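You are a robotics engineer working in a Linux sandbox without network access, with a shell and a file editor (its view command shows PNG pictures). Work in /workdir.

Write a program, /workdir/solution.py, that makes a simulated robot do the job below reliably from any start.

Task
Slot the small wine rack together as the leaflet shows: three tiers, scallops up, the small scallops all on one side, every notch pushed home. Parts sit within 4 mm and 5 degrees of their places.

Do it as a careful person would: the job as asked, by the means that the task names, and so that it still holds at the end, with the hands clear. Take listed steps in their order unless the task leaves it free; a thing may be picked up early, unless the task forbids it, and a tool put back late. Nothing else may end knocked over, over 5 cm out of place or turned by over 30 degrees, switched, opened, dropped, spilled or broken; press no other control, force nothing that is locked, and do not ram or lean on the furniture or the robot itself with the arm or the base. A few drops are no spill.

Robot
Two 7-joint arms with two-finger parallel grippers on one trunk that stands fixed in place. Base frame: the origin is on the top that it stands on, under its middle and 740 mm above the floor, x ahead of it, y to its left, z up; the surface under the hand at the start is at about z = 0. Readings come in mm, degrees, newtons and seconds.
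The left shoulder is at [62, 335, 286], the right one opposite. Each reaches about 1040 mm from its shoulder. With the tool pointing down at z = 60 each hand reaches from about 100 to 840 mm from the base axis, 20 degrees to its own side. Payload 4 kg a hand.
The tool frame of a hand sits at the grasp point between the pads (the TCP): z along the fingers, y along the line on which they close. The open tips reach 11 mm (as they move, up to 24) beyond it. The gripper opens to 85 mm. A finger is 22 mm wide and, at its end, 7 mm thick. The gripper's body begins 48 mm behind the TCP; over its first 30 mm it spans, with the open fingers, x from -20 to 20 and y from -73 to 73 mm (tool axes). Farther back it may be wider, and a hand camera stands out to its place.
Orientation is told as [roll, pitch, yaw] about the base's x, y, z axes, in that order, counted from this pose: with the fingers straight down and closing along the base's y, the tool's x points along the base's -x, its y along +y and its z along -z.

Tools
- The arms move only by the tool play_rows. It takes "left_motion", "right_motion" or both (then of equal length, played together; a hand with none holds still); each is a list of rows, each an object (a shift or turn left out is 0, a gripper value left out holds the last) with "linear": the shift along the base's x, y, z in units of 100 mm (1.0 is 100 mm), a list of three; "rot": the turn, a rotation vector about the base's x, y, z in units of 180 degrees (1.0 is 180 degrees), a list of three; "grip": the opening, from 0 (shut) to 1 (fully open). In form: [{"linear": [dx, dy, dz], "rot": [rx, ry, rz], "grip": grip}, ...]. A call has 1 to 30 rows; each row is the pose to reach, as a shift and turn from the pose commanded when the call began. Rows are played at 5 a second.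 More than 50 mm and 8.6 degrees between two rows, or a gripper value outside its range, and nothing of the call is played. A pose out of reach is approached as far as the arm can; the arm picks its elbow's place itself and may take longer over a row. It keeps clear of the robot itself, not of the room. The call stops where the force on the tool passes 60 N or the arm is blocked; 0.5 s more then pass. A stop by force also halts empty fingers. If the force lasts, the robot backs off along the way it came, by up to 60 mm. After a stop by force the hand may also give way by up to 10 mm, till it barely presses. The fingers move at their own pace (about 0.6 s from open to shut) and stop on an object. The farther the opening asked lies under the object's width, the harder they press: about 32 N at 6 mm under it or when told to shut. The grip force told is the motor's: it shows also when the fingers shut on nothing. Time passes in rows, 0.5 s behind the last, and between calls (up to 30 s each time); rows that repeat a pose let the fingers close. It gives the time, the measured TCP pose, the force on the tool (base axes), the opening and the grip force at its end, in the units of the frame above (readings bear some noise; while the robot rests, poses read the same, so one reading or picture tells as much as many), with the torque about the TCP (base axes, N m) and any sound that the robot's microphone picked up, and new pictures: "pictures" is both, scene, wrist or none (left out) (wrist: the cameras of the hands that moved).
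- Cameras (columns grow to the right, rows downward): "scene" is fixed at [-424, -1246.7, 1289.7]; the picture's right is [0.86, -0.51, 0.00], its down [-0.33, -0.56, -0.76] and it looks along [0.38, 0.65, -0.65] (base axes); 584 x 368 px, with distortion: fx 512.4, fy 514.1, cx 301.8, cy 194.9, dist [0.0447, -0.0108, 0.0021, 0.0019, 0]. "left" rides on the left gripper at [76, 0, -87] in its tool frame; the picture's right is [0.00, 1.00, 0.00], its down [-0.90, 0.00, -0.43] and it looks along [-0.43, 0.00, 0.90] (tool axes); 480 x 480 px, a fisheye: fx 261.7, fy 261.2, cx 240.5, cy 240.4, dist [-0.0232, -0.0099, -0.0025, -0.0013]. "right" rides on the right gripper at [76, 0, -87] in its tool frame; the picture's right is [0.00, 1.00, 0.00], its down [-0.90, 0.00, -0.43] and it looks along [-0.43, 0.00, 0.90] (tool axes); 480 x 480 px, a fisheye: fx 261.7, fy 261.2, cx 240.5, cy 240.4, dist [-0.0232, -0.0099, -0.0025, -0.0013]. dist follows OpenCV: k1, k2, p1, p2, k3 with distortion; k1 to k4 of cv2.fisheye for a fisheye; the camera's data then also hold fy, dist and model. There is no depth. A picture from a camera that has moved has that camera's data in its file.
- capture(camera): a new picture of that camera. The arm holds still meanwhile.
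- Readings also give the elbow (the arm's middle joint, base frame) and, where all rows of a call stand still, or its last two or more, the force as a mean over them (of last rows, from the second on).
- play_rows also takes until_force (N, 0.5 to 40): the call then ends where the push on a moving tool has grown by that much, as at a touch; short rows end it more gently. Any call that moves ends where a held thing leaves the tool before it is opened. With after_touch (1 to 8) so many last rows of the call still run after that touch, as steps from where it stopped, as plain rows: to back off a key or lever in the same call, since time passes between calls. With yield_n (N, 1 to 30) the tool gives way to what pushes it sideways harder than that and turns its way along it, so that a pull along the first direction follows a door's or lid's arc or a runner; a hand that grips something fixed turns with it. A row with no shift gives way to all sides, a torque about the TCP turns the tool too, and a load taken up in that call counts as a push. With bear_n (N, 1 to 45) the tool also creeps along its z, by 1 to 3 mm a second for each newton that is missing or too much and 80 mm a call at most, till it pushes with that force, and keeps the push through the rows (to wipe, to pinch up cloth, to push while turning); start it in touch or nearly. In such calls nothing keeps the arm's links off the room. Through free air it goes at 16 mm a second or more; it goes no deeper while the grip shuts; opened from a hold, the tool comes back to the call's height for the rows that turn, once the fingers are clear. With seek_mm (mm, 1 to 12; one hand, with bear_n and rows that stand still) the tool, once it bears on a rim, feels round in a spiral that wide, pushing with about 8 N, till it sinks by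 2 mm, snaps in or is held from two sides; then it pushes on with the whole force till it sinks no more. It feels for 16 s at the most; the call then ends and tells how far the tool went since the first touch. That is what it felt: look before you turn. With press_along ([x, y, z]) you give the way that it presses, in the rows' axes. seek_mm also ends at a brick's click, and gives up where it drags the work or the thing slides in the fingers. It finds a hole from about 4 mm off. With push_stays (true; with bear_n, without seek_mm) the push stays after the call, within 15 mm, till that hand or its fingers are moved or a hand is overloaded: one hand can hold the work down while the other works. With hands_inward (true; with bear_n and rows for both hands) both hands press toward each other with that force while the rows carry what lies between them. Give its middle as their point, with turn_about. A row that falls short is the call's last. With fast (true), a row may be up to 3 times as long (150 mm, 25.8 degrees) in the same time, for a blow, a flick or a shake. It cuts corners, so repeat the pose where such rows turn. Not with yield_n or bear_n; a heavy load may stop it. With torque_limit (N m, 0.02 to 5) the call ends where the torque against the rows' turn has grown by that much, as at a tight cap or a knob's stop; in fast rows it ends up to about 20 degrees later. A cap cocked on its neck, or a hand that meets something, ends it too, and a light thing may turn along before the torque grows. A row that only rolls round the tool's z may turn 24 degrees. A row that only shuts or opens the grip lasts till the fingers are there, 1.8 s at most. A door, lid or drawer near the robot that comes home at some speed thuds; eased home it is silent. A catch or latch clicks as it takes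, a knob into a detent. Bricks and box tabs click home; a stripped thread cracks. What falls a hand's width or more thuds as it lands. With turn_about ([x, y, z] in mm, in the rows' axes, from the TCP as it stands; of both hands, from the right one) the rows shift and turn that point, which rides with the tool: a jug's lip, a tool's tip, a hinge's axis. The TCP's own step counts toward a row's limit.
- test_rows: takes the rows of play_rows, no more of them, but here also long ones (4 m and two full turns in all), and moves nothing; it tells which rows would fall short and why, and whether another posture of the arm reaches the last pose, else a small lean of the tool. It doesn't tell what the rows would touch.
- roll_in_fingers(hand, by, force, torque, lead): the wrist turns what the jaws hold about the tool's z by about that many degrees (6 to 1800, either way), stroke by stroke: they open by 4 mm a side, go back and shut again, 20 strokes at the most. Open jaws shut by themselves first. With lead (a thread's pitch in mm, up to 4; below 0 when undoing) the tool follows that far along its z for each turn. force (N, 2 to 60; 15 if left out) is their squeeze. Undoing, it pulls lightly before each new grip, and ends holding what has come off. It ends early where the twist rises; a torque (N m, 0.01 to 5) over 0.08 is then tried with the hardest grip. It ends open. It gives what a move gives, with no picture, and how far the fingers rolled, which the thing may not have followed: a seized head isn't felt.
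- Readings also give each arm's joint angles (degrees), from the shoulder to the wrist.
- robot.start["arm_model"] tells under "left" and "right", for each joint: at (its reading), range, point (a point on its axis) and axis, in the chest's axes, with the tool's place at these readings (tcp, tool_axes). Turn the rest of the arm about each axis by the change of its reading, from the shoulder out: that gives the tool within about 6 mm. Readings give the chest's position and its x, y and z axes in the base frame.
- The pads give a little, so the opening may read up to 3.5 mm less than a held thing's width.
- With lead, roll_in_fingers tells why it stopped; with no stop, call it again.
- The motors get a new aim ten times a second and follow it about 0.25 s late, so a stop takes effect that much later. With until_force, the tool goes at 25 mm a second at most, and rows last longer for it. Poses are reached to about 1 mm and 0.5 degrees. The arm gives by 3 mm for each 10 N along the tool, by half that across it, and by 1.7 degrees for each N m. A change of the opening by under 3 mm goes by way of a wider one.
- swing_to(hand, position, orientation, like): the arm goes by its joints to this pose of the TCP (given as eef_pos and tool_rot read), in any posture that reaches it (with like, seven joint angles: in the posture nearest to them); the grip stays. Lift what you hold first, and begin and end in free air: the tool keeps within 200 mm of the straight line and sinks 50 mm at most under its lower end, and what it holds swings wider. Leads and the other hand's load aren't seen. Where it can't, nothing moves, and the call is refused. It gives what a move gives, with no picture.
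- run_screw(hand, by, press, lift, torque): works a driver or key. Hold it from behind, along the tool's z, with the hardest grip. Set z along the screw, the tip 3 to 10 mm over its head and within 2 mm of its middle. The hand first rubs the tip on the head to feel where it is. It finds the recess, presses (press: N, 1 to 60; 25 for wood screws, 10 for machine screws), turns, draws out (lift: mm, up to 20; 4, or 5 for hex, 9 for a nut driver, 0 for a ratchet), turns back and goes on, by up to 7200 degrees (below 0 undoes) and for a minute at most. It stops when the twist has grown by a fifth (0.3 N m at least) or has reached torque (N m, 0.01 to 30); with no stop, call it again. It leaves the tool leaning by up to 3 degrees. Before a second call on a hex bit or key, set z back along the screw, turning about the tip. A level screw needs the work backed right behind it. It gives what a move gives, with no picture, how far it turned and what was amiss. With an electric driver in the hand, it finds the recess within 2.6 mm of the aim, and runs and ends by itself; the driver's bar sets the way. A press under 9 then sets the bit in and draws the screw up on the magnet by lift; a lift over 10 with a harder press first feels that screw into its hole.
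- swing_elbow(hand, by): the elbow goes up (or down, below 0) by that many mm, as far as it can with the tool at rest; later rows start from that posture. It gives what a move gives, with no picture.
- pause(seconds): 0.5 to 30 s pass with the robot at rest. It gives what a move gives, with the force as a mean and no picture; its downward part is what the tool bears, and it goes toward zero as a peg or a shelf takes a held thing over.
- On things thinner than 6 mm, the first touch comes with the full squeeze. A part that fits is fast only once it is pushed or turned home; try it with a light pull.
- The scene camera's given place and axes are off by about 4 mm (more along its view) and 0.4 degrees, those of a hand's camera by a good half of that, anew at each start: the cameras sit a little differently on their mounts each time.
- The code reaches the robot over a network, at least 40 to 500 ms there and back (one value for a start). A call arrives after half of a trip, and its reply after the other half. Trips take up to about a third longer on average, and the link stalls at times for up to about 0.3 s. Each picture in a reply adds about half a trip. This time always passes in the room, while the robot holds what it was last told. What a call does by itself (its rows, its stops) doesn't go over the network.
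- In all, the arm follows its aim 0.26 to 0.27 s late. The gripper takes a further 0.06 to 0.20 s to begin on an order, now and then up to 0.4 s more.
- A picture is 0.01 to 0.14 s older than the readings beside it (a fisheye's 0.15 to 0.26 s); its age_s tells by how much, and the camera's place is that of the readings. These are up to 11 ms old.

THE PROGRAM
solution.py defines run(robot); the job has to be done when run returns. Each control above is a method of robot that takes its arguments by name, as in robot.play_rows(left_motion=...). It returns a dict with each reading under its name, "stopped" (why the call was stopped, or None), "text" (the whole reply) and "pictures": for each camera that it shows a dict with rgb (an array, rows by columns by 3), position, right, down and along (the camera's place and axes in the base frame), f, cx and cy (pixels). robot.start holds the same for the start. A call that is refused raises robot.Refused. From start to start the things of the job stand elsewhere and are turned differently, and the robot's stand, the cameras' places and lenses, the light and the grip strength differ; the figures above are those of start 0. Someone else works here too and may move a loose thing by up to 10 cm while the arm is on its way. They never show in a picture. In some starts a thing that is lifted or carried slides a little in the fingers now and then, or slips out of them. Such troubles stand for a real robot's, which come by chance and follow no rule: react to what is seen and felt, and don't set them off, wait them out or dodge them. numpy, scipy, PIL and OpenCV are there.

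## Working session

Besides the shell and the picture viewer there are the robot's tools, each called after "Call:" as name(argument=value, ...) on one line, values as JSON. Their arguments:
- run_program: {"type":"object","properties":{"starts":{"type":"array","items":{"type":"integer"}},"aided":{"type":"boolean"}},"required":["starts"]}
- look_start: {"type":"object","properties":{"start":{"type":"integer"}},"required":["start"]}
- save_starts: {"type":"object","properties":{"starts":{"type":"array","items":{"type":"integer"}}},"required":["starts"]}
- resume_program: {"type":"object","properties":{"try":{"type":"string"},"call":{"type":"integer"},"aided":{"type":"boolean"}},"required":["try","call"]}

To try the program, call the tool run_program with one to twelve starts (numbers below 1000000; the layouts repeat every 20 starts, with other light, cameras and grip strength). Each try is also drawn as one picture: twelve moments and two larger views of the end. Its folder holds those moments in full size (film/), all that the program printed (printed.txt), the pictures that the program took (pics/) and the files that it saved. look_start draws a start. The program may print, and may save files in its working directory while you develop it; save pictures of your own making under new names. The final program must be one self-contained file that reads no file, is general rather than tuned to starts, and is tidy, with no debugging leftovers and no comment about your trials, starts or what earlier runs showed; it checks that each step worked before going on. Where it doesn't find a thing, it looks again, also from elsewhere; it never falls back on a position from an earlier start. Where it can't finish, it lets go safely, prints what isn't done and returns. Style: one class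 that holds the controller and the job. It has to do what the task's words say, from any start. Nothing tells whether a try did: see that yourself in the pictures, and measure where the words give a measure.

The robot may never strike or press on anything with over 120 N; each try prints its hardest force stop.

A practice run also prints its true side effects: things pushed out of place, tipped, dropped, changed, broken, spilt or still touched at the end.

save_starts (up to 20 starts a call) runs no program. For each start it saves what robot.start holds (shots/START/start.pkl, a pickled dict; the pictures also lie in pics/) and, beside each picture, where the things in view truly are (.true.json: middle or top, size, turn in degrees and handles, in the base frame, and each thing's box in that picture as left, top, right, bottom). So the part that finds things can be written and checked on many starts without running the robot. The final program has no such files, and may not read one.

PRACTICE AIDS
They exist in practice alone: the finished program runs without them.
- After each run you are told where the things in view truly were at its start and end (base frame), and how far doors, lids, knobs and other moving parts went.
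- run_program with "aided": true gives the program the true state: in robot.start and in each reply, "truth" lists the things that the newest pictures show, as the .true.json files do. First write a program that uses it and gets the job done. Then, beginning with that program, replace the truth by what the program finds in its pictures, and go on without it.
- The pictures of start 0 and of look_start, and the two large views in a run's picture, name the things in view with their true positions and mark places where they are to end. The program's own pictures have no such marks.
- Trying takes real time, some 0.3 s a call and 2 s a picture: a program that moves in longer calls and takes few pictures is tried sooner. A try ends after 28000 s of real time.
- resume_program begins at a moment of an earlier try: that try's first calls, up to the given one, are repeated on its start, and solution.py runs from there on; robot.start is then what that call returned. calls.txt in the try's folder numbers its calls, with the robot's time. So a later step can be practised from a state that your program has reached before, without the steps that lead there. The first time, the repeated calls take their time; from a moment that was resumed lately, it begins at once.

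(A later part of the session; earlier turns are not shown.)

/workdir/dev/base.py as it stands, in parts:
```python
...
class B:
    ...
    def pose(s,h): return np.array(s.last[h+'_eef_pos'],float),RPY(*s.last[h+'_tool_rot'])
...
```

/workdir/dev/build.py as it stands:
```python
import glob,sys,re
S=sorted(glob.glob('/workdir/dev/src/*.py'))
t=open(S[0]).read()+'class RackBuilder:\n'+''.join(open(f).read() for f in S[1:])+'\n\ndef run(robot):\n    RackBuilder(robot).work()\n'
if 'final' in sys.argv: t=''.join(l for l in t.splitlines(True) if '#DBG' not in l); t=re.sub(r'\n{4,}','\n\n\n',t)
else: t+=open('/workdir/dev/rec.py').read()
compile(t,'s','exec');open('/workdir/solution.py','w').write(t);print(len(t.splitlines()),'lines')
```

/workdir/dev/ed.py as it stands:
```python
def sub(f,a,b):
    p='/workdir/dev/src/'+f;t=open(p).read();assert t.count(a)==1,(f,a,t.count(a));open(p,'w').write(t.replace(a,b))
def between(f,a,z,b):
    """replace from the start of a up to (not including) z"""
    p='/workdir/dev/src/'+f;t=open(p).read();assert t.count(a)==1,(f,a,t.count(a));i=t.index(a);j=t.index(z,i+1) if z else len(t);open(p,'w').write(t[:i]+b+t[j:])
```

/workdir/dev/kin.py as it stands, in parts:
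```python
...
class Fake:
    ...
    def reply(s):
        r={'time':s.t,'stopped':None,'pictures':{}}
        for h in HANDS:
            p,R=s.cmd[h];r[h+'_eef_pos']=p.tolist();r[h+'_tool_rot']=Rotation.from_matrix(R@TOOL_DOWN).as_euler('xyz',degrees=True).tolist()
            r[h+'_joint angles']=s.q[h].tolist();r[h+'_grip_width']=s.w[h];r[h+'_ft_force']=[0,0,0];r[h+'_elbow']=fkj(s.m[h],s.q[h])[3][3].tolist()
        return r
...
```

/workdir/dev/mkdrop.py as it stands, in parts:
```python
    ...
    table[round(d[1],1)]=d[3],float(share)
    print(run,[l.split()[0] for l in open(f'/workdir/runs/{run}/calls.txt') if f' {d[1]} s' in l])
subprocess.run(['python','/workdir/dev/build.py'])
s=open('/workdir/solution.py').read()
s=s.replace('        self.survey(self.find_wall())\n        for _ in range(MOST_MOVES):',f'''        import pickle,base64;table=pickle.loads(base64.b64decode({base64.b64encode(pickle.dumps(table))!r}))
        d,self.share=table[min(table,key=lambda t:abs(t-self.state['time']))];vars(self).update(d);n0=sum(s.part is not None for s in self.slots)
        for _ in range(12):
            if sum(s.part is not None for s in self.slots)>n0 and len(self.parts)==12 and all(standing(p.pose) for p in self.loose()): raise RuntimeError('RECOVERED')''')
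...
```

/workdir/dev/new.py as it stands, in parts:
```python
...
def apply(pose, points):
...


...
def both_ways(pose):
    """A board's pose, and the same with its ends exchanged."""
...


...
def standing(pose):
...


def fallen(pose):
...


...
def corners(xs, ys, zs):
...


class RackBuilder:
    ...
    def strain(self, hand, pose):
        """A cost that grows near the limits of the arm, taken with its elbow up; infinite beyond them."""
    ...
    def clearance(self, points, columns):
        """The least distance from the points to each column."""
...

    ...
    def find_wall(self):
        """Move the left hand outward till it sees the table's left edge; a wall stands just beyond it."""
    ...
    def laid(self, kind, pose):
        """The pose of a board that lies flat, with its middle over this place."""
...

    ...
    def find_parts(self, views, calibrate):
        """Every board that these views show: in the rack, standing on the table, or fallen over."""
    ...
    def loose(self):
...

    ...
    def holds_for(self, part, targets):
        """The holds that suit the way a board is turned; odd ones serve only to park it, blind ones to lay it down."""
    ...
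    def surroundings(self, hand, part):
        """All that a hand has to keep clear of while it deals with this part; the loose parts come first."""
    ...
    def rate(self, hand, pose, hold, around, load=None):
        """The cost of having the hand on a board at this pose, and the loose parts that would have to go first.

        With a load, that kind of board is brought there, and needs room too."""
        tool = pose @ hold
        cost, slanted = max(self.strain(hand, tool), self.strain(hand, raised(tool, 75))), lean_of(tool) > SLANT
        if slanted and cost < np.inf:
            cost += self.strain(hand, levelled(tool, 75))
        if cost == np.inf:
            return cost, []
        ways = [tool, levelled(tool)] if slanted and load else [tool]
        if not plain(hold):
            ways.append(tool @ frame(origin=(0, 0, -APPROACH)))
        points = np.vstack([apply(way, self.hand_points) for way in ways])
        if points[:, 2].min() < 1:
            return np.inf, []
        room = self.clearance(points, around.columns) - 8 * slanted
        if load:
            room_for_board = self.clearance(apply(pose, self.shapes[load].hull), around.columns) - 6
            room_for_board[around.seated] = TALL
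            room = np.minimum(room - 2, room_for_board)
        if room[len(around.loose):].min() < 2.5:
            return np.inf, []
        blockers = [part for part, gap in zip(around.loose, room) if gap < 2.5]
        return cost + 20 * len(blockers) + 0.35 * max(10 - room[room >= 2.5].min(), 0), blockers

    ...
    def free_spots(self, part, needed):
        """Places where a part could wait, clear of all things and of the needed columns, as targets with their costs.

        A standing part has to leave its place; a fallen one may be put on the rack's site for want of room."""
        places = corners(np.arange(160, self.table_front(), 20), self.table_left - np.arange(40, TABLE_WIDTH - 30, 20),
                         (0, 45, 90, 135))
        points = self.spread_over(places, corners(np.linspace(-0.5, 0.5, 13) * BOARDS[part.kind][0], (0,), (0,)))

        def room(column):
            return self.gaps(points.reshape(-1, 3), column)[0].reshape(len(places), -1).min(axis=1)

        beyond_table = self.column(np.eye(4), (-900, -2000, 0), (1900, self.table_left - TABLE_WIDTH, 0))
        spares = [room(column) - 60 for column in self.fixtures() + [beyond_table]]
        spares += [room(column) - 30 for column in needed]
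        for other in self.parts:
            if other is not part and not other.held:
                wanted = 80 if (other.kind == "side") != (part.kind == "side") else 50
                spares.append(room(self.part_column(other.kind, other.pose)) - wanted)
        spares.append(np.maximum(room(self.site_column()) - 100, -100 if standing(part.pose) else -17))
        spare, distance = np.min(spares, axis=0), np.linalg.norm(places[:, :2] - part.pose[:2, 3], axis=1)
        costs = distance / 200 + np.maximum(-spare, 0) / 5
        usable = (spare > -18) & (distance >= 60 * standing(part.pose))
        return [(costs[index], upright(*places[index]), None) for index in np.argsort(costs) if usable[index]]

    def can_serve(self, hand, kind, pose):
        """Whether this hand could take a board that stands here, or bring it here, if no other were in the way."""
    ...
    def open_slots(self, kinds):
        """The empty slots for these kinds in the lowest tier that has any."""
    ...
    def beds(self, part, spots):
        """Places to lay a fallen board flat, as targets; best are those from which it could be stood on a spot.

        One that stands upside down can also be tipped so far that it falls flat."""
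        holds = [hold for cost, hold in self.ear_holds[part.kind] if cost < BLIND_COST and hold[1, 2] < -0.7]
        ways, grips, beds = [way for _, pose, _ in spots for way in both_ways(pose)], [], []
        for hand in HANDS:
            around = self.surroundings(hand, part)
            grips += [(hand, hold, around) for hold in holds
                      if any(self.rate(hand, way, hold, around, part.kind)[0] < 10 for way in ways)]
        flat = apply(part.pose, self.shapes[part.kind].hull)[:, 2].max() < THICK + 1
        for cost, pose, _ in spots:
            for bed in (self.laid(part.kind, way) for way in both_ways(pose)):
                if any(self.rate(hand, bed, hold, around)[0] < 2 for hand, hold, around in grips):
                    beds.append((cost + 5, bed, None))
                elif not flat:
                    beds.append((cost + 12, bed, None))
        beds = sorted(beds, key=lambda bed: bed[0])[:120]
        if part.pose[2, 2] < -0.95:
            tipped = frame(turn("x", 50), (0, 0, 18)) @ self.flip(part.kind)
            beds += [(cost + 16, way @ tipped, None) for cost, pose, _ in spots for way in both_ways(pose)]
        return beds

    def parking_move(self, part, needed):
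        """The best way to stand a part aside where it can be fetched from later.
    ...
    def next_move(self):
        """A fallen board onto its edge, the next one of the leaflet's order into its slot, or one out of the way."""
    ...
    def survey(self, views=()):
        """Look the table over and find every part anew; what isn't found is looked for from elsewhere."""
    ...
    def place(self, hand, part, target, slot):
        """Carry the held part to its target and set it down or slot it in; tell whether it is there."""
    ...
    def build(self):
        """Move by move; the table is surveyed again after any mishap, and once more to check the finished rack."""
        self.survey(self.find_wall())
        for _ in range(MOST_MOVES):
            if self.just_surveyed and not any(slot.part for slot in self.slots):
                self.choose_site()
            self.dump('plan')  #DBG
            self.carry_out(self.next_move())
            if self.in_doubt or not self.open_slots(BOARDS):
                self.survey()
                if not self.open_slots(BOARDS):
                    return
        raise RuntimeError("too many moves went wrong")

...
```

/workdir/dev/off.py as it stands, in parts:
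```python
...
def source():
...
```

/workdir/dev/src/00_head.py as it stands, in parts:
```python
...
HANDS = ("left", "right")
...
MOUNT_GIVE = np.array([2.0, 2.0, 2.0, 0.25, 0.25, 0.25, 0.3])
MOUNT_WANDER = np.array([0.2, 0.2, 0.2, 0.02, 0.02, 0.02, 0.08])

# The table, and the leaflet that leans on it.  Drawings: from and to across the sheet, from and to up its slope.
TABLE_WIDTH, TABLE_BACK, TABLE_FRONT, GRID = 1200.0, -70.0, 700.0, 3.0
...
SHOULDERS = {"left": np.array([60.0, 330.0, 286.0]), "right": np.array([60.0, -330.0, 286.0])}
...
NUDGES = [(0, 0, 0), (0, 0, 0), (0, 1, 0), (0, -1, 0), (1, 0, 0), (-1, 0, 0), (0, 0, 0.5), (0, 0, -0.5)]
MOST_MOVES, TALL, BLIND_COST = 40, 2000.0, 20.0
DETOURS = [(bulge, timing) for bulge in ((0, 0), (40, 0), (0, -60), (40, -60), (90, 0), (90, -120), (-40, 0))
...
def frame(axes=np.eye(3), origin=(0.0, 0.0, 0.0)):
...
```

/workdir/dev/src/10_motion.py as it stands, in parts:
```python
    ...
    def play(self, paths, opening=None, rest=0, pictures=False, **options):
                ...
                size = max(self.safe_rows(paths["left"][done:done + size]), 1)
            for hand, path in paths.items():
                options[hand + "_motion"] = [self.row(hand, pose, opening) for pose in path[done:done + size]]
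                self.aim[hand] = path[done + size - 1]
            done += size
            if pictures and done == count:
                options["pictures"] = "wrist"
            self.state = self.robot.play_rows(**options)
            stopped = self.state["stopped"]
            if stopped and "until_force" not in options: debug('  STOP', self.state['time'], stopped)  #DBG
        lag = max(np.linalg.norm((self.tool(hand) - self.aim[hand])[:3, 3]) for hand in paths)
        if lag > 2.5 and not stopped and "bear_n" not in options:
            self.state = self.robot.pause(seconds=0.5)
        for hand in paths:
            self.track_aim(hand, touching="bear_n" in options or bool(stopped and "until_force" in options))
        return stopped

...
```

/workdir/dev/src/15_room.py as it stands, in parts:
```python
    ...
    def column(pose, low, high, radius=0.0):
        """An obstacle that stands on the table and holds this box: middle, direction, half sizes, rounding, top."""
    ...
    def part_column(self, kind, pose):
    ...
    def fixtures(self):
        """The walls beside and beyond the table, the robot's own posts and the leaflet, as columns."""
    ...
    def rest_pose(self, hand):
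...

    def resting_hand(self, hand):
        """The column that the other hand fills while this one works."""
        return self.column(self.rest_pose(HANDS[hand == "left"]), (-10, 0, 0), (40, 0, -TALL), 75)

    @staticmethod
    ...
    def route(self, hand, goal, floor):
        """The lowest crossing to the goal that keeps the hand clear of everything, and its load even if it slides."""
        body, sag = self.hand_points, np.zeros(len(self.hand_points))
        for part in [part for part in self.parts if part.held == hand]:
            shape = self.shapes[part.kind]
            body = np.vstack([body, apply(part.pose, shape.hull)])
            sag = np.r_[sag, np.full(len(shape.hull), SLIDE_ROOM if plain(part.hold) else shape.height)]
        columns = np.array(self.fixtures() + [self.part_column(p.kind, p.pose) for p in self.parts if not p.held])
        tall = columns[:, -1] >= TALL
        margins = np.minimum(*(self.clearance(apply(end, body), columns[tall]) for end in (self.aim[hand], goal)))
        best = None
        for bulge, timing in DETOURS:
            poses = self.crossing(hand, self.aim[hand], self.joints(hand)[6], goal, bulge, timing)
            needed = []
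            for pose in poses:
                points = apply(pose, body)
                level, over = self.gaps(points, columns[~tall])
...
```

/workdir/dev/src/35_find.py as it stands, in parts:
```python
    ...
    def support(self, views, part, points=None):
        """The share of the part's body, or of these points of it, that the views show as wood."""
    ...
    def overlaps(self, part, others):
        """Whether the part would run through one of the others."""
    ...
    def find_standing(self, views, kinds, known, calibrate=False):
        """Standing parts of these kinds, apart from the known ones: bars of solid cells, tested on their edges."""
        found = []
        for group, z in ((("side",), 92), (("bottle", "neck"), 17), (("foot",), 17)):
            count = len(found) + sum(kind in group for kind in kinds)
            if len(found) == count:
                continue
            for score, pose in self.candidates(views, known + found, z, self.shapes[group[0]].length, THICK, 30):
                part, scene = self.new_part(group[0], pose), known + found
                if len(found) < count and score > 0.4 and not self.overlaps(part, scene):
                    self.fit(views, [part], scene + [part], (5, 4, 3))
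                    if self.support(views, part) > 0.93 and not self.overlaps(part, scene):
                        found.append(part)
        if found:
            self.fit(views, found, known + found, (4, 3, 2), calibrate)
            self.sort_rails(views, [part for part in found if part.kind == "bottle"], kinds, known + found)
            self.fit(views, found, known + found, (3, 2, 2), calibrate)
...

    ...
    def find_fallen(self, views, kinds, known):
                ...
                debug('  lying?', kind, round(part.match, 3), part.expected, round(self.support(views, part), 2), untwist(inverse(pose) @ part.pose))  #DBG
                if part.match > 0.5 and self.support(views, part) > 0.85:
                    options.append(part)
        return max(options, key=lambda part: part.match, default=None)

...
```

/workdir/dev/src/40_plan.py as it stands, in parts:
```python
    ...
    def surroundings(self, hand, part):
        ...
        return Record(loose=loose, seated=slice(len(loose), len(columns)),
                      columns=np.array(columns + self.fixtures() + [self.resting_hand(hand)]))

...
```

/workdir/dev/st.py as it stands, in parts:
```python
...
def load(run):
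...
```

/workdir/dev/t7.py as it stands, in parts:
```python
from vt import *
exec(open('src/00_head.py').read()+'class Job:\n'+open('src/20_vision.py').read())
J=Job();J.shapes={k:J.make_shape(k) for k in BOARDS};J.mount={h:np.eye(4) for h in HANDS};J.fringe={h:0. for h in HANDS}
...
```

View /workdir/view/a.png

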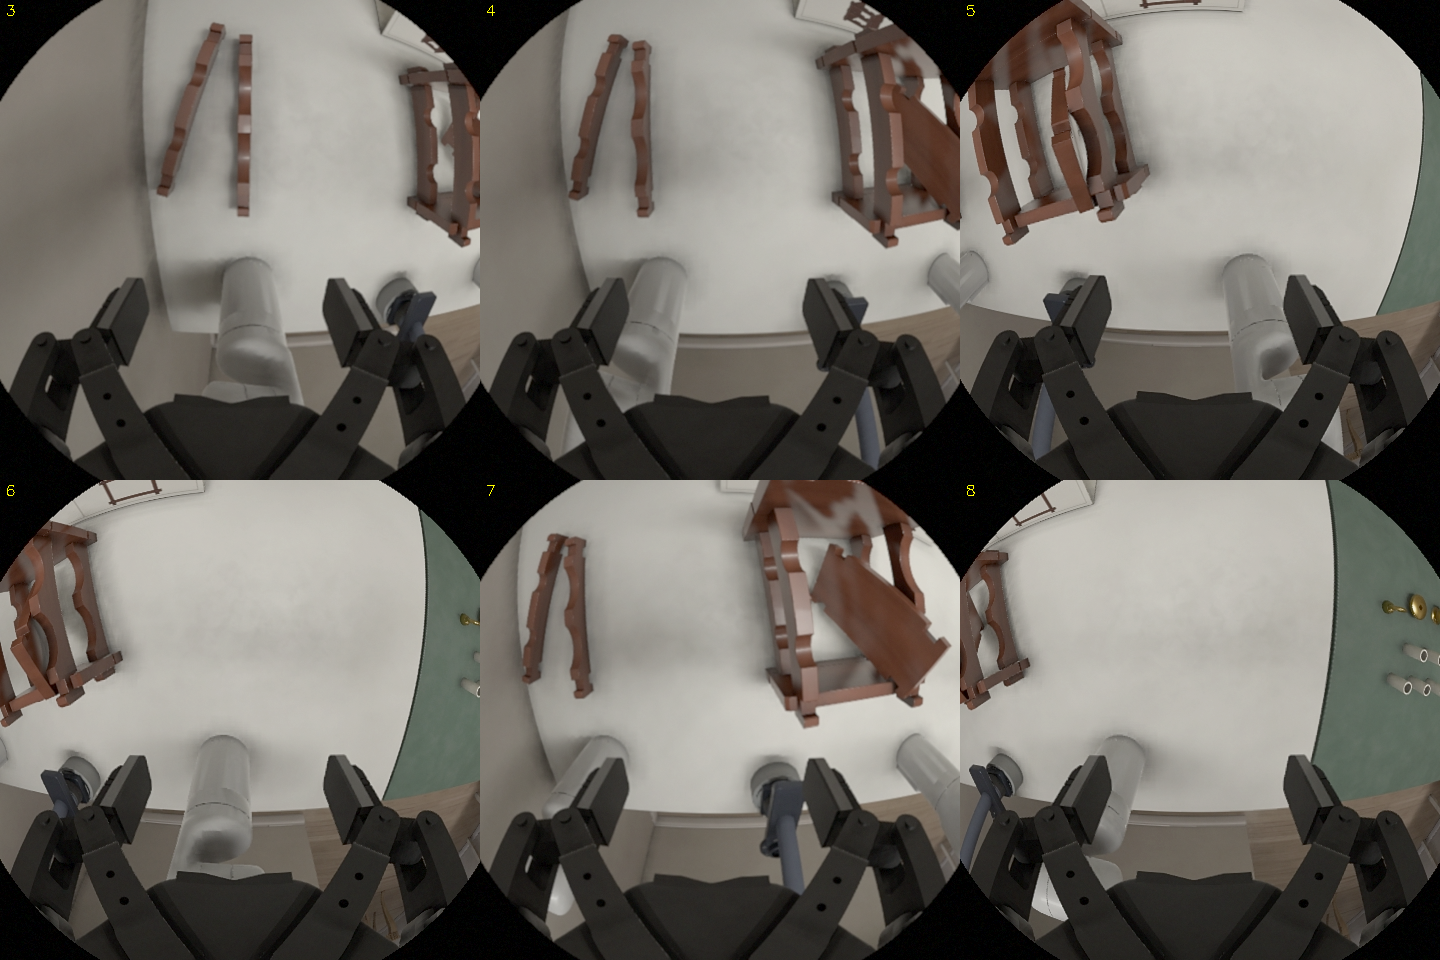

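```bash
cd /workdir/dev && python - <<'E'
import st,glob,numpy as np
rows=[]
for f in sorted(glob.glob('/workdir/runs/02[2-8]_*/states.pkl')+glob.glob('/workdir/runs/01[58]_*/states.pkl')):
    run=f.split('/')[3];D=st.load(run)
    for a,b in zip(D,D[1:]):
        if a[0]=='find' and b[0]=='plan':
            for p in b[3]['parts']:
                if p.slot is None: rows.append((round(p.match*p.expected),round(p.match,2),p.expected,run,a[1],p.kind,np.round(p.pose[:3,3]).tolist(),round(p.pose[2,2],2)))
rows.sort();print(len(rows))
for r in rows[:16]: print(r)
print()
for r in sorted(rows,key=lambda r:r[1])[:8]: print(r)
E
```

```text
1254
(2, np.float64(0.5), 4, '028_start90', 610.5, 'side', [510.0, -42.0, 0.0], np.float64(1.0))
(231, np.float64(0.83), 278, '027_start84', 142.9, 'bottle', [560.0, 436.0, -0.0], np.float64(1.0))
(237, np.float64(0.83), 284, '027_start84', 502.0, 'bottle', [559.0, 438.0, -0.0], np.float64(1.0))
(244, np.float64(0.84), 289, '027_start84', 226.4, 'bottle', [560.0, 436.0, 0.0], np.float64(1.0))
(385, np.float64(0.46), 830, '022_start63', 520.1, 'side', [421.0, -356.0, -0.0], np.float64(1.0))
(510, np.float64(0.81), 628, '027_start81', 417.0, 'side', [407.0, -371.0, 0.0], np.float64(1.0))
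(510, np.float64(0.81), 632, '018_start61', 400.7, 'side', [408.0, -371.0, -0.0], np.float64(1.0))
(511, np.float64(0.89), 572, '027_start88', 207.7, 'foot', [260.0, -579.0, 9.0], np.float64(-0.0))
(524, np.float64(0.83), 631, '018_start61', 325.9, 'side', [408.0, -371.0, 0.0], np.float64(1.0))
(528, np.float64(0.84), 626, '018_start61', 211.8, 'side', [407.0, -372.0, 0.0], np.float64(1.0))
(537, np.float64(0.85), 634, '027_start81', 326.0, 'side', [407.0, -372.0, 0.0], np.float64(1.0))
(537, np.float64(0.93), 579, '028_start95', 207.5, 'foot', [361.0, -527.0, 9.0], np.float64(-0.0))
(548, np.float64(0.82), 672, '028_start100', 292.3, 'side', [460.0, -416.0, 9.0], np.float64(0.0))
(566, np.float64(0.77), 732, '028_start100', 357.2, 'side', [506.0, -491.0, 9.0], np.float64(0.0))
(586, np.float64(0.85), 689, '028_start95', 284.5, 'foot', [421.0, -543.0, 0.0], np.float64(1.0))
(620, np.float64(0.83), 747, '018_start57', 256.1, 'neck', [541.0, -384.0, 0.0], np.float64(1.0))

(385, np.float64(0.46), 830, '022_start63', 520.1, 'side', [421.0, -356.0, -0.0], np.float64(1.0))
(2, np.float64(0.5), 4, '028_start90', 610.5, 'side', [510.0, -42.0, 0.0], np.float64(1.0))
(866, np.float64(0.5), 1744, '015_start45', 1957.9, 'bottle', [190.0, 321.0, 0.0], np.float64(1.0))
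(1848, np.float64(0.53), 3466, '015_start45', 430.5, 'bottle', [332.0, 427.0, 0.0], np.float64(1.0))
(1686, np.float64(0.58), 2928, '015_start45', 344.0, 'neck', [408.0, 473.0, 0.0], np.float64(1.0))
(1852, np.float64(0.59), 3121, '015_start45', 1223.7, 'bottle', [332.0, 419.0, 9.0], np.float64(-0.0))
(1801, np.float64(0.61), 2954, '015_start45', 430.5, 'neck', [409.0, 473.0, -0.0], np.float64(1.0))
(1851, np.float64(0.61), 3020, '015_start45', 1425.4, 'bottle', [321.0, 334.0, 9.0], np.float64(0.0))
```

```bash
cd /workdir/dev && cp -r src src_run028 && (SEEDS='range(8)' bash both.sh plansim.py > /tmp/ps_before.txt); grep -c ' ok ' /tmp/ps_before.txt; python - <<'E'
from ed import *
sub('10_motion.py','''            stopped = self.state["stopped"]
''','''            stopped = self.state["stopped"] or ("fell short" if "out of reach" in self.state["text"] else None)
''')
sub('15_room.py','''    def resting_hand(self, hand):
        """The column that the other hand fills while this one works."""
        return self.column(self.rest_pose(HANDS[hand == "left"]), (-10, 0, 0), (40, 0, -TALL), 75)
''','''    def other_arm(self, hand):
        """The columns that the other arm fills at rest while this hand works: its upper arm, and its hand."""
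        other = HANDS[hand == "left"]
        return [self.column(frame(origin=SHOULDERS[other]), (0, 0, 0), (100, 0, TALL), 52),
                self.column(self.rest_pose(other), (-10, 0, 0), (40, 0, -TALL), 75)]
''')
sub('15_room.py','''        columns = np.array(self.fixtures() + [self.part_column(p.kind, p.pose) for p in self.parts if not p.held])
''','''        boards = [self.part_column(part.kind, part.pose) for part in self.parts if not part.held]
        columns = np.array(self.fixtures() + self.other_arm(hand)[:1] + boards)
''')
sub('40_plan.py','self.fixtures() + [self.resting_hand(hand)]))','self.fixtures() + self.other_arm(hand)))')
sub('35_find.py','''                    if self.support(views, part) > 0.93 and not self.overlaps(part, scene):
''','''                    seen = part.match * part.expected > LEAST_EDGES and self.support(views, part) > 0.93
                    if seen and not self.overlaps(part, scene):
''')
sub('35_find.py','''                if part.match > 0.5 and self.support(views, part) > 0.85:
''','''                if part.match > 0.5 and part.match * part.expected > LEAST_EDGES and self.support(views, part) > 0.85:
''')
sub('00_head.py','''MOUNT_WANDER = np.array([0.2, 0.2, 0.2, 0.02, 0.02, 0.02, 0.08])
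''','''MOUNT_WANDER = np.array([0.2, 0.2, 0.2, 0.02, 0.02, 0.02, 0.08])
LEAST_EDGES = 40  # so many points of a board's edges have to show before it counts as found
''')
sub('kin.py' if False else '00_head.py','MOST_MOVES,','MOST_MOVES,')
E
sed -i "s/r={'time':s.t,'stopped':None,/r={'text':'','time':s.t,'stopped':None,/" kin.py
(SEEDS='range(8)' bash both.sh plansim.py > /tmp/ps_after.txt); grep -c ' ok ' /tmp/ps_after.txt; grep -v ' ok ' /tmp/ps_after.txt
```

```text
160
Still running in the background as job /tmp/bash_jobs.1000/c93e0bb86ddd (pid 8504).
```

```bash
J=/tmp/bash_jobs.1000/c93e0bb86ddd; for i in $(seq 110); do [ -f $J/rc ] && break; sleep 5; done; cat $J/rc $J/stdout $J/stderr; cd /workdir/dev; diff -rq src src_run028
```

```text
0
160
160
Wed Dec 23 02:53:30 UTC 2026
Files src/00_head.py and src_run028/00_head.py differ
Files src/10_motion.py and src_run028/10_motion.py differ
Files src/15_room.py and src_run028/15_room.py differ
Files src/35_find.py and src_run028/35_find.py differ
Files src/40_plan.py and src_run028/40_plan.py differ
```

```bash
cd /workdir/dev && python - <<'E'
from ed import *
sub('40_plan.py','''        A standing part has to leave its place; a fallen one may be put on the rack's site for want of room."""''','''        A standing part has to leave its place.  A fallen one may be put on the rack's site for want of room,
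        and had better not be carried across the rack, since it can only be held by an ear."""''')
sub('40_plan.py','''        usable = (spare > -18)''','''        if fallen(part.pose) and any(slot.part for slot in self.slots):
            costs += 10 * ((places[:, 1] - self.site[1, 3]) * (part.pose - self.site)[1, 3] < 0)
        usable = (spare > -18)''')
E
python build.py && cp ../solution.py new.py && cat > t35.py <<'E'
"""plans from recorded plan dumps: t35.py RUN:time"""
import sys,st,numpy as np,time
np.set_printoptions(precision=0,suppress=True,linewidth=200,legacy='1.25')
for a in sys.argv[1:]:
    run,t=a.split(':');D=st.load(run);d=min([d for d in D if d[0]=='plan'],key=lambda d:abs(d[1]-float(t))) if t[0]!='f' else min([d for d in D if d[0]=='find'],key=lambda d:abs(d[1]-float(t[1:])))
    ns,B,views=st.at(run,d,'/workdir/dev/new.py',say=lambda *a:print('   ',*a) if a[0].startswith('FALL') else None);print(a)
    if views: B.parts=B.find_parts(views,calibrate=False);print(len(B.parts))
    for k in range(4):
        try: m=B.next_move()
        except RuntimeError as e: print('  ',e);break
        s,g=m.source@m.hold,m.target@m.hold
        print('  ',m.part.kind,m.hand,m.source[:3,3],'tcp',s[:3,3],round(ns['lean_of'](s)),'->',m.target[:3,3],'tcp',g[:3,3],round(ns['lean_of'](g)),'slot' if m.slot else 'stand' if ns['standing'](m.target) else 'bed',round(m.cost,1))
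        m.part.pose=m.target
        if m.slot: break
E
python t35.py 028_start90:389.4 028_start90:465.8 028_start90:f610.5 028_start100:220.2 028_start100:292.3
```

```text
1793 lines
028_start90:389.4
   side right [ 227. -493.    9.] tcp [ 319. -467.   28.] 30 -> [ 220. -553.    9.] tcp [ 315. -564.   28.] 30 bed 25.2
   side left [ 220. -553.    9.] tcp [ 315. -438.   28.] 40 -> [280. 178.   0.] tcp [361. 232. 115.] 50 stand 31.2
   side left [280. 178.   0.] tcp [280. 178.  91.] 0 -> [196. -81. 136.] tcp [196. -81. 227.] 0 slot 3.7
028_start90:465.8
   side right [ 279. -412.    9.] tcp [ 376. -308.   28.] 10 -> [ 340. -453.    9.] tcp [ 435. -347.   28.] 10 bed 19.0
   side right [ 340. -453.    9.] tcp [ 435. -343.   28.] 20 -> [ 340. -462.    0.] tcp [ 435. -481.  110.] 70 stand 13.6
   side right [ 340. -462.    0.] tcp [ 340. -462.   91.] 0 -> [196. -81. 136.] tcp [196. -81. 227.] 0 slot 5.6
028_start90:f610.5
    FALLEN side [334. -83. 104.] [-1. -0. -1.] 0.79
12
   a board is out of reach or hemmed in
028_start100:220.2
   side right [ 341. -421.    9.] tcp [ 414. -544.   28.] 10 -> [ 460. -409.    9.] tcp [ 555. -515.   28.] 10 bed 20.5
   side right [ 460. -409.    9.] tcp [ 555. -522.   28.] 30 -> [ 360. -600.    0.] tcp [ 455. -580.  113.] 60 stand 14.0
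   side right [ 235. -525.   -0.] tcp [ 235. -525.   91.] 0 -> [301.  53.  34.] tcp [301.  53. 125.] 0 slot 5.9
028_start100:292.3
   side right [ 460. -416.    9.] tcp [ 557. -528.   28.] 30 -> [ 340. -600.    0.] tcp [ 435. -580.  113.] 60 stand 14.0
   side right [ 235. -525.    0.] tcp [ 235. -525.   91.] 0 -> [301.  53.  34.] tcp [301.  53. 125.] 0 slot 6.4
```

```bash
cd /workdir/dev && cat > t36.py <<'E'
import sys,st,numpy as np,pickle
np.set_printoptions(precision=2,suppress=True,linewidth=200,legacy='1.25')
run='028_start90';d=min([d for d in st.load(run) if d[0]=='find'],key=lambda d:abs(d[1]-610))
ns,B,views=st.at(run,d,'/workdir/dev/new.py',say=lambda *a:None);globals().update({k:v for k,v in ns.items() if not k.startswith('__')})
B.parts=B.find_parts(views,calibrate=False);p=B.parts[-1];print(p.pose);print(apply(p.pose,corners((-102,102),(0,),(0,101))))
for hand in HANDS:
    around=B.surroundings(hand,p)
    for c,h in B.holds_for(p,[(0,B.laid('side',np.eye(4)),None)]):
        for s in both_ways(p.pose):
            t=s@h
            if B.strain(hand,t)<np.inf: print(hand,round(c,1),t[:3,3],t[:3,2],B.rate(hand,s,h,around)[0],B.clearance(apply(t,B.hand_points),around.columns).min().round())
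E
python t36.py; grep -h FALLEN ../runs/0{15,2[0-5]}_*/debug.txt | cut -c1-90 | uniq | head -30
```

```text
[[  0.54   0.17  -0.82 376.04]
 [  0.43  -0.9    0.09 -87.18]
 [ -0.73  -0.4   -0.56 132.33]
 [  0.     0.     0.     1.  ]]
[[ 321.1  -130.63  206.48]
 [ 237.79 -121.48  150.12]
 [ 430.98  -43.73   58.19]
 [ 347.67  -34.57    1.83]]
left 12.0 [433.23 -30.08  77.  ] [-0.26 -0.73 -0.63] inf -9.0
left 12.7 [435.31 -31.05  77.98] [-0.4  -0.63 -0.67] inf -9.0
left 20.0 [433.23 -30.08  77.  ] [-0.26 -0.73 -0.63] inf -9.0
left 20.0 [ 330.51 -111.31  215.63] [-0.26 -0.73 -0.63] 0.0 25.0
left 20.7 [435.31 -31.05  77.98] [-0.4  -0.63 -0.67] inf -9.0
left 20.7 [ 332.6  -112.29  216.6 ] [-0.4  -0.63 -0.67] 0.8920378077005018 22.0
left 21.5 [438.03 -34.85  77.76] [-0.63 -0.37 -0.68] inf -34.0
left 21.5 [ 335.32 -116.09  216.39] [-0.63 -0.37 -0.68] inf 13.0
right 12.0 [ 330.51 -111.31  215.63] [-0.26 -0.73 -0.63] inf 25.0
right 12.7 [ 328.02 -111.    213.97] [-0.12 -0.81 -0.57] inf 23.0
right 12.7 [ 332.6  -112.29  216.6 ] [-0.4  -0.63 -0.67] inf 20.0
right 13.3 [ 325.21 -111.36  211.67] [ 0.03 -0.87 -0.49] inf 21.0
right 13.5 [ 337.31 -132.43  208.29] [-0.84  0.17 -0.52] inf 7.0
right 13.5 [ 335.32 -116.09  216.39] [-0.63 -0.37 -0.68] inf 12.0
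right 13.5 [ 336.05 -125.81  211.23] [-0.81  0.01 -0.59] inf 6.0
right 20.0 [ 330.51 -111.31  215.63] [-0.26 -0.73 -0.63] inf 25.0
right 20.7 [ 328.02 -111.    213.97] [-0.12 -0.81 -0.57] inf 23.0
right 20.7 [ 332.6  -112.29  216.6 ] [-0.4  -0.63 -0.67] inf 22.0
right 21.3 [ 325.21 -111.36  211.67] [ 0.03 -0.87 -0.49] inf 21.0
right 21.5 [ 337.31 -132.43  208.29] [-0.84  0.17 -0.52] inf 7.0
right 21.5 [ 335.32 -116.09  216.39] [-0.63 -0.37 -0.68] inf 13.0
right 21.5 [ 336.05 -125.81  211.23] [-0.81  0.01 -0.59] inf 6.0
FALLEN bottle [332.  418.7   9. ] [-0.  1.  0.] 0.62
FALLEN bottle [331.9 418.8   9. ] [-0.  1.  0.] 0.63
FALLEN bottle [331.9 418.7   9. ] [-0.  1.  0.] 0.62
FALLEN bottle [332.1 418.9   9. ] [-0.  1. -0.] 0.62
FALLEN bottle [332.1 418.8   9. ] [-0.  1. -0.] 0.59
FALLEN bottle [331.8 418.7   9. ] [-0.  1. -0.] 0.64
FALLEN bottle [331.9 418.7   9. ] [-0.  1.  0.] 0.62
FALLEN bottle [320.6 333.9   9. ] [-0.  1. -0.] 0.63
FALLEN bottle [320.5 333.8   9. ] [-0.  1.  0.] 0.61
FALLEN bottle [300.  350.2   9. ] [-0.  1.  0.] 0.85
FALLEN bottle [183.3 333.5   9. ] [-0.6 -0.8  0. ] 0.73
FALLEN bottle [300.1 349.8   9. ] [-0.  1.  0.] 0.82
FALLEN bottle [183.3 333.4   9. ] [-0.6 -0.8  0. ] 0.68
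FALLEN bottle [258.1 576.9   9. ] [ 0.7 -0.7 -0. ] 0.81
FALLEN bottle [183.2 333.6   9. ] [-0.6 -0.8  0. ] 0.72
FALLEN bottle [183.2 333.5   9. ] [-0.6 -0.8  0. ] 0.72
FALLEN bottle [193.6 325.9   9. ] [-0.5 -0.8  0. ] 0.72
FALLEN side [316.8 -10.9 107.3] [ 0. -0.  1.] 0.73
FALLEN neck [349.9 406.1   9. ] [-0. -1.  0.] 0.88
FALLEN neck [459.5 502.6   9. ] [ 0. -1.  0.] 0.87
FALLEN side [ 174.7 -129.5    9. ] [-0.  1.  0.] 0.87
FALLEN side [ 430.1 -358.2   50.8] [-0.  0.  1.] 0.8
FALLEN side [ 160.8 -159.6    9. ] [-0.  1.  0.] 0.88
FALLEN side [ 430.  -358.    50.8] [0. 0. 1.] 0.78
FALLEN bottle [333.  147.1 259.9] [ 0. -0.  1.] 0.76
FALLEN neck [293.3  27.7   9. ] [ 0. -1.  0.] 0.87
```

```bash
cd /workdir/dev && cat > t36.py <<'E'
import sys,st,numpy as np,pickle
np.set_printoptions(precision=2,suppress=True,linewidth=200,legacy='1.25')
run='028_start90';d=min([d for d in st.load(run) if d[0]=='find'],key=lambda d:abs(d[1]-610))
ns,B,views=st.at(run,d,'/workdir/dev/new.py',say=lambda *a:None);globals().update({k:v for k,v in ns.items() if not k.startswith('__')})
B.parts=B.find_parts(views,calibrate=False);p=B.parts[-1]
homes=[B.site@s.local for s in B.open_slots(['side'])];print(homes[0][:3,3],[B.can_serve(h,'side',homes[0]) for h in HANDS],len(B.free_spots(p,[])))
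m=B.parking_move(p,[]);print(m and (m.hand,m.cost,m.target,[b.kind for b in m.blockers]))
print([(q.kind,q.pose[:3,3],standing(q.pose)) for q in B.loose()])
print([(s.kind,s.tier,bool(s.part)) for s in B.slots])
E
python t36.py
```

```text
[237.5 -64.3 136. ] [True, True] 1471
None
[('bottle', array([329.84, 340.33,  -0.  ]), True), ('neck', array([356.77, 418.96,  -0.01]), True), ('side', array([376.04, -87.18, 132.33]), False)]
[('foot', 0, True), ('foot', 0, True), ('neck', 1, True), ('bottle', 1, True), ('side', 2, True), ('side', 2, True), ('neck', 3, True), ('bottle', 3, True), ('side', 4, True), ('side', 4, False), ('neck', 5, False), ('bottle', 5, False)]
```

```bash
cd /workdir/dev && cat >> t36.py <<'E'
ob=B.best_move
def bm(part,targets,limit=np.inf):
    r=ob(part,targets,limit);print('best_move',len(targets),limit,r and r.cost,[ (round(c,1),t[:2,3]) for c,t,_ in targets[:3]])
    if targets and fallen(targets[0][1]):
        around=B.surroundings('left',p)
        for c,h in B.holds_for(p,targets):
            for s in both_ways(p.pose):
                if B.rate('left',s,h,around)[0]<np.inf:
                    print(c,h[:3,:3].ravel(),sum(B.rate('left',t,h,around,'side')[0]<np.inf for _,q,_ in targets for t in both_ways(q)),sum(B.strain('left',t@h)<np.inf for _,q,_ in targets for t in both_ways(q)),max(q[1,3] for _,q,_ in targets))
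    return r
B.best_move=bm;B.parking_move(p,[])
E
python t36.py | tail -8
```

```text
[237.5 -64.3 136. ] [True, True] 1471
None
[('bottle', array([329.84, 340.33,  -0.  ]), True), ('neck', array([356.77, 418.96,  -0.01]), True), ('side', array([376.04, -87.18, 132.33]), False)]
[('foot', 0, True), ('foot', 0, True), ('neck', 1, True), ('bottle', 1, True), ('side', 2, True), ('side', 2, True), ('neck', 3, True), ('bottle', 3, True), ('side', 4, True), ('side', 4, False), ('neck', 5, False), ('bottle', 5, False)]
best_move 161 inf None [(1.0, array([ 340., -282.])), (1.1, array([ 280., -282.])), (1.2, array([ 380., -322.]))]
best_move 120 inf None [(6.0, array([ 340. , -231.2])), (6.2, array([ 455.92, -286.08])), (6.3, array([ 395.92, -306.08]))]
20.0 [ 0.    1.   -0.   -0.5   0.   -0.87 -0.87  0.    0.5 ] 0 13 -206.0789755157234
20.666666666666668 [ 0.    1.   -0.   -0.64  0.   -0.77 -0.77  0.    0.64] 0 12 -206.0789755157234
```

```bash
cd /workdir/dev && python - <<'E'
from ed import *
sub('40_plan.py','''        beds = sorted(beds, key=lambda bed: bed[0])[:120]
''','')
sub('40_plan.py','''            beds += [(cost + 16, way @ tipped, None) for cost, pose, _ in spots for way in both_ways(pose)]
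        return beds
''','''            beds += [(cost + 16, way @ tipped, None) for cost, pose, _ in spots for way in both_ways(pose)]
        return sorted(beds, key=lambda bed: bed[0])
''')
E
python build.py && cp ../solution.py new.py && time python t35.py 028_start90:f610.5
cat > mkfind.py <<'E'
"""mkfind.py RUN:time ...: dev build that, resumed near one of these surveys, takes over that state and surveys anew"""
import sys,subprocess,st,pickle,base64
table={}
for a in sys.argv[1:]:
    run,t=a.split(':');d=min([d for d in st.load(run) if d[0]=='find'],key=lambda d:abs(d[1]-float(t)));table[round(d[1],1)]=d[3]
    print(run,d[1],[l.split()[0] for l in open(f'/workdir/runs/{run}/calls.txt') if f' {d[1]} s' in l])
subprocess.run(['python','/workdir/dev/build.py'])
s=open('/workdir/solution.py').read()
s=s.replace('        self.survey(self.find_wall())\n',f'''        import pickle,base64;table=pickle.loads(base64.b64decode({base64.b64encode(pickle.dumps(table))!r}))
        vars(self).update(table[min(table,key=lambda t:abs(t-self.state['time']))]);self.survey()
''')
assert 'base64' in s;open('/workdir/solution.py','w').write(s)
E
python mkfind.py 028_start90:610.5 028_start90:389.4
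```

```text
1792 lines
028_start90:f610.5
    FALLEN side [334. -83. 104.] [-1. -0. -1.] 0.79
12
   side left [376. -87. 132.] tcp [ 333. -112.  217.] 48 -> [ 211. -162.    9.] tcp [ 224. -257.   28.] 40 bed 40.5
   side right [ 211. -162.    9.] tcp [ 222. -257.   28.] 30 -> [ 300. -393.    9.] tcp [ 205. -404.   28.] 30 bed 26.8
   side right [ 300. -393.    9.] tcp [ 395. -283.   28.] 20 -> [ 300. -402.    0.] tcp [ 395. -421.  110.] 70 stand 14.1
   side right [ 300. -402.    0.] tcp [ 300. -402.   91.] 0 -> [237. -64. 136.] tcp [237. -64. 227.] 0 slot 5.5
1792 lines
028_start90 610.5 ['307']
028_start90 389.4 ['211']
real	0m18.009s
user	0m18.959s
sys	0m0.328s
```

```bash
cd /workdir/dev && python - <<'E'
from ed import *
sub('40_plan.py','''            costs += 10 * ((places[:, 1] - self.site[1, 3]) * (part.pose - self.site)[1, 3] < 0)
''','''            span = self.site[1, 3] - 100, self.site[1, 3] + 100
            costs += np.abs(np.clip(places[:, 1], *span) - np.clip(part.pose[1, 3], *span)) / 20
''')
sub('40_plan.py','''            room_for_board[around.seated] = TALL
''','''            if not fallen(pose):
                room_for_board[around.seated] = TALL
''')
E
python build.py && cp ../solution.py new.py && python t35.py 028_start90:f610.5 028_start90:389.4 && python mkfind.py 028_start90:610.5 028_start90:389.4
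```

```text
1794 lines
028_start90:f610.5
    FALLEN side [334. -83. 104.] [-1. -0. -1.] 0.79
12
   side left [376. -87. 132.] tcp [ 331. -111.  216.] 51 -> [440. 249.   9.] tcp [535. 260.  28.] 30 bed 41.8
   side left [440. 249.   9.] tcp [535. 257.  28.] 20 -> [440. 289.   9.] tcp [535. 297.  28.] 20 bed 17.7
   side right [440. 289.   9.] tcp [345. 179.  28.] 20 -> [ 340. -282.    0.] tcp [ 435. -301.  110.] 70 stand 26.8
   side right [ 340. -282.    0.] tcp [ 340. -282.   91.] 0 -> [237. -64. 136.] tcp [237. -64. 227.] 0 slot 3.8
028_start90:389.4
   side right [ 227. -493.    9.] tcp [ 319. -467.   28.] 30 -> [ 220. -553.    9.] tcp [ 315. -564.   28.] 30 bed 25.2
   side left [ 220. -553.    9.] tcp [ 315. -438.   28.] 40 -> [280. 178.   0.] tcp [361. 232. 115.] 50 stand 31.2
   side left [280. 178.   0.] tcp [280. 178.  91.] 0 -> [196. -81. 136.] tcp [196. -81. 227.] 0 slot 3.7
1794 lines
028_start90 610.5 ['307']
028_start90 389.4 ['211']
```

Call:
resume_program(try="028_start90", call=211)

```text
start 90: the program ran to its end; ended at 889 s after 252 calls; force stops 0; side effects: none; picture: runs/029_start90/film.png
truly, at the start (base frame, mm): low foot middle [383.0, -1.0, 17.0], turned 8.0 degrees; low foot middle [234.0, -169.0, 17.0], turned -31.0 degrees; neck rail middle [354.0, 88.0, 22.0], turned 0.0 degrees; bottle rail middle [265.0, 161.0, 22.0], turned -164.0 degrees; tall side middle [274.0, -361.0, 51.0], turned -2.0 degrees; tall side middle [252.0, -318.0, 51.0], turned 3.0 degrees; neck rail middle [357.0, 419.0, 22.0], turned 162.0 degrees; bottle rail middle [320.0, 235.0, 22.0], turned 0.0 degrees; tall side middle [357.0, -414.0, 51.0], turned -1.0 degrees; tall side middle [236.0, -559.0, 51.0], turned 1.0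 degrees; neck rail middle [394.0, 285.0, 22.0], turned 7.0 degrees; bottle rail middle [330.0, 340.0, 22.0], turned -1.0 degrees; leaflet middle [619.0, -100.0, 133.0], turned -90.0 degrees
truly, at the end (base frame, mm): low foot middle [421.0, -79.0, 17.0], turned 90.0 degrees; low foot middle [197.0, -80.0, 17.0], turned -90.0 degrees; neck rail middle [308.0, -2.0, 34.0], turned 0.0 degrees; bottle rail middle [309.0, -158.0, 34.0], turned -180.0 degrees; tall side middle [421.0, -79.0, 85.0], turned -90.0 degrees; tall side middle [421.0, -80.0, 187.0], turned 90.0 degrees; neck rail middle [309.0, -2.0, 238.0], turned -180.0 degrees; bottle rail middle [309.0, -158.0, 136.0], turned 0.0 degrees; tall side middle [197.0, -80.0, 85.0], turned 90.0 degrees; tall side middle [197.0, -81.0, 187.0], turned 90.0 degrees; neck rail middle [309.0, -2.0, 136.0], turned 0.0 degrees; bottle rail middle [309.0, -159.0, 238.0], turned 0.0 degrees
The rack is complete.
```

Call:
resume_program(try="028_start90", call=307)

```text
start 90: the program ran to its end; ended at 895 s after 138 calls; force stops 1, the hardest at 77 N; side effects: none; picture: runs/030_start90/film.png
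truly, at the start (base frame, mm): low foot middle [383.0, -1.0, 17.0], turned 8.0 degrees; low foot middle [234.0, -169.0, 17.0], turned -31.0 degrees; neck rail middle [354.0, 88.0, 22.0], turned 0.0 degrees; bottle rail middle [265.0, 161.0, 22.0], turned -164.0 degrees; tall side middle [274.0, -361.0, 51.0], turned -2.0 degrees; tall side middle [252.0, -318.0, 51.0], turned 3.0 degrees; neck rail middle [357.0, 419.0, 22.0], turned 162.0 degrees; bottle rail middle [320.0, 235.0, 22.0], turned 0.0 degrees; tall side middle [357.0, -414.0, 51.0], turned -1.0 degrees; tall side middle [236.0, -559.0, 51.0], turned 1.0 degrees; neck rail middle [394.0, 285.0, 22.0], turned 7.0 degrees; bottle rail middle [330.0, 340.0, 22.0], turned -1.0 degrees; leaflet middle [619.0, -100.0, 133.0], turned -90.0 degrees
truly, at the end (base frame, mm): low foot middle [429.0, -56.0, 17.0], turned 88.0 degrees; low foot middle [205.0, -47.0, 17.0], turned -92.0 degrees; neck rail middle [320.0, 27.0, 34.0], turned -2.0 degrees; bottle rail middle [314.0, -129.0, 34.0], turned 178.0 degrees; tall side middle [429.0, -55.0, 85.0], turned -92.0 degrees; tall side middle [429.0, -54.0, 187.0], turned 88.0 degrees; neck rail middle [320.0, 27.0, 238.0], turned 178.0 degrees; bottle rail middle [315.0, -129.0, 136.0], turned -2.0 degrees; tall side middle [205.0, -46.0, 85.0], turned 88.0 degrees; tall side middle [206.0, -47.0, 187.0], turned -92.0 degrees; neck rail middle [320.0, 27.0, 136.0], turned -2.0 degrees; bottle rail middle [315.0, -129.0, 238.0], turned -2.0 degrees
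The rack is complete.
```

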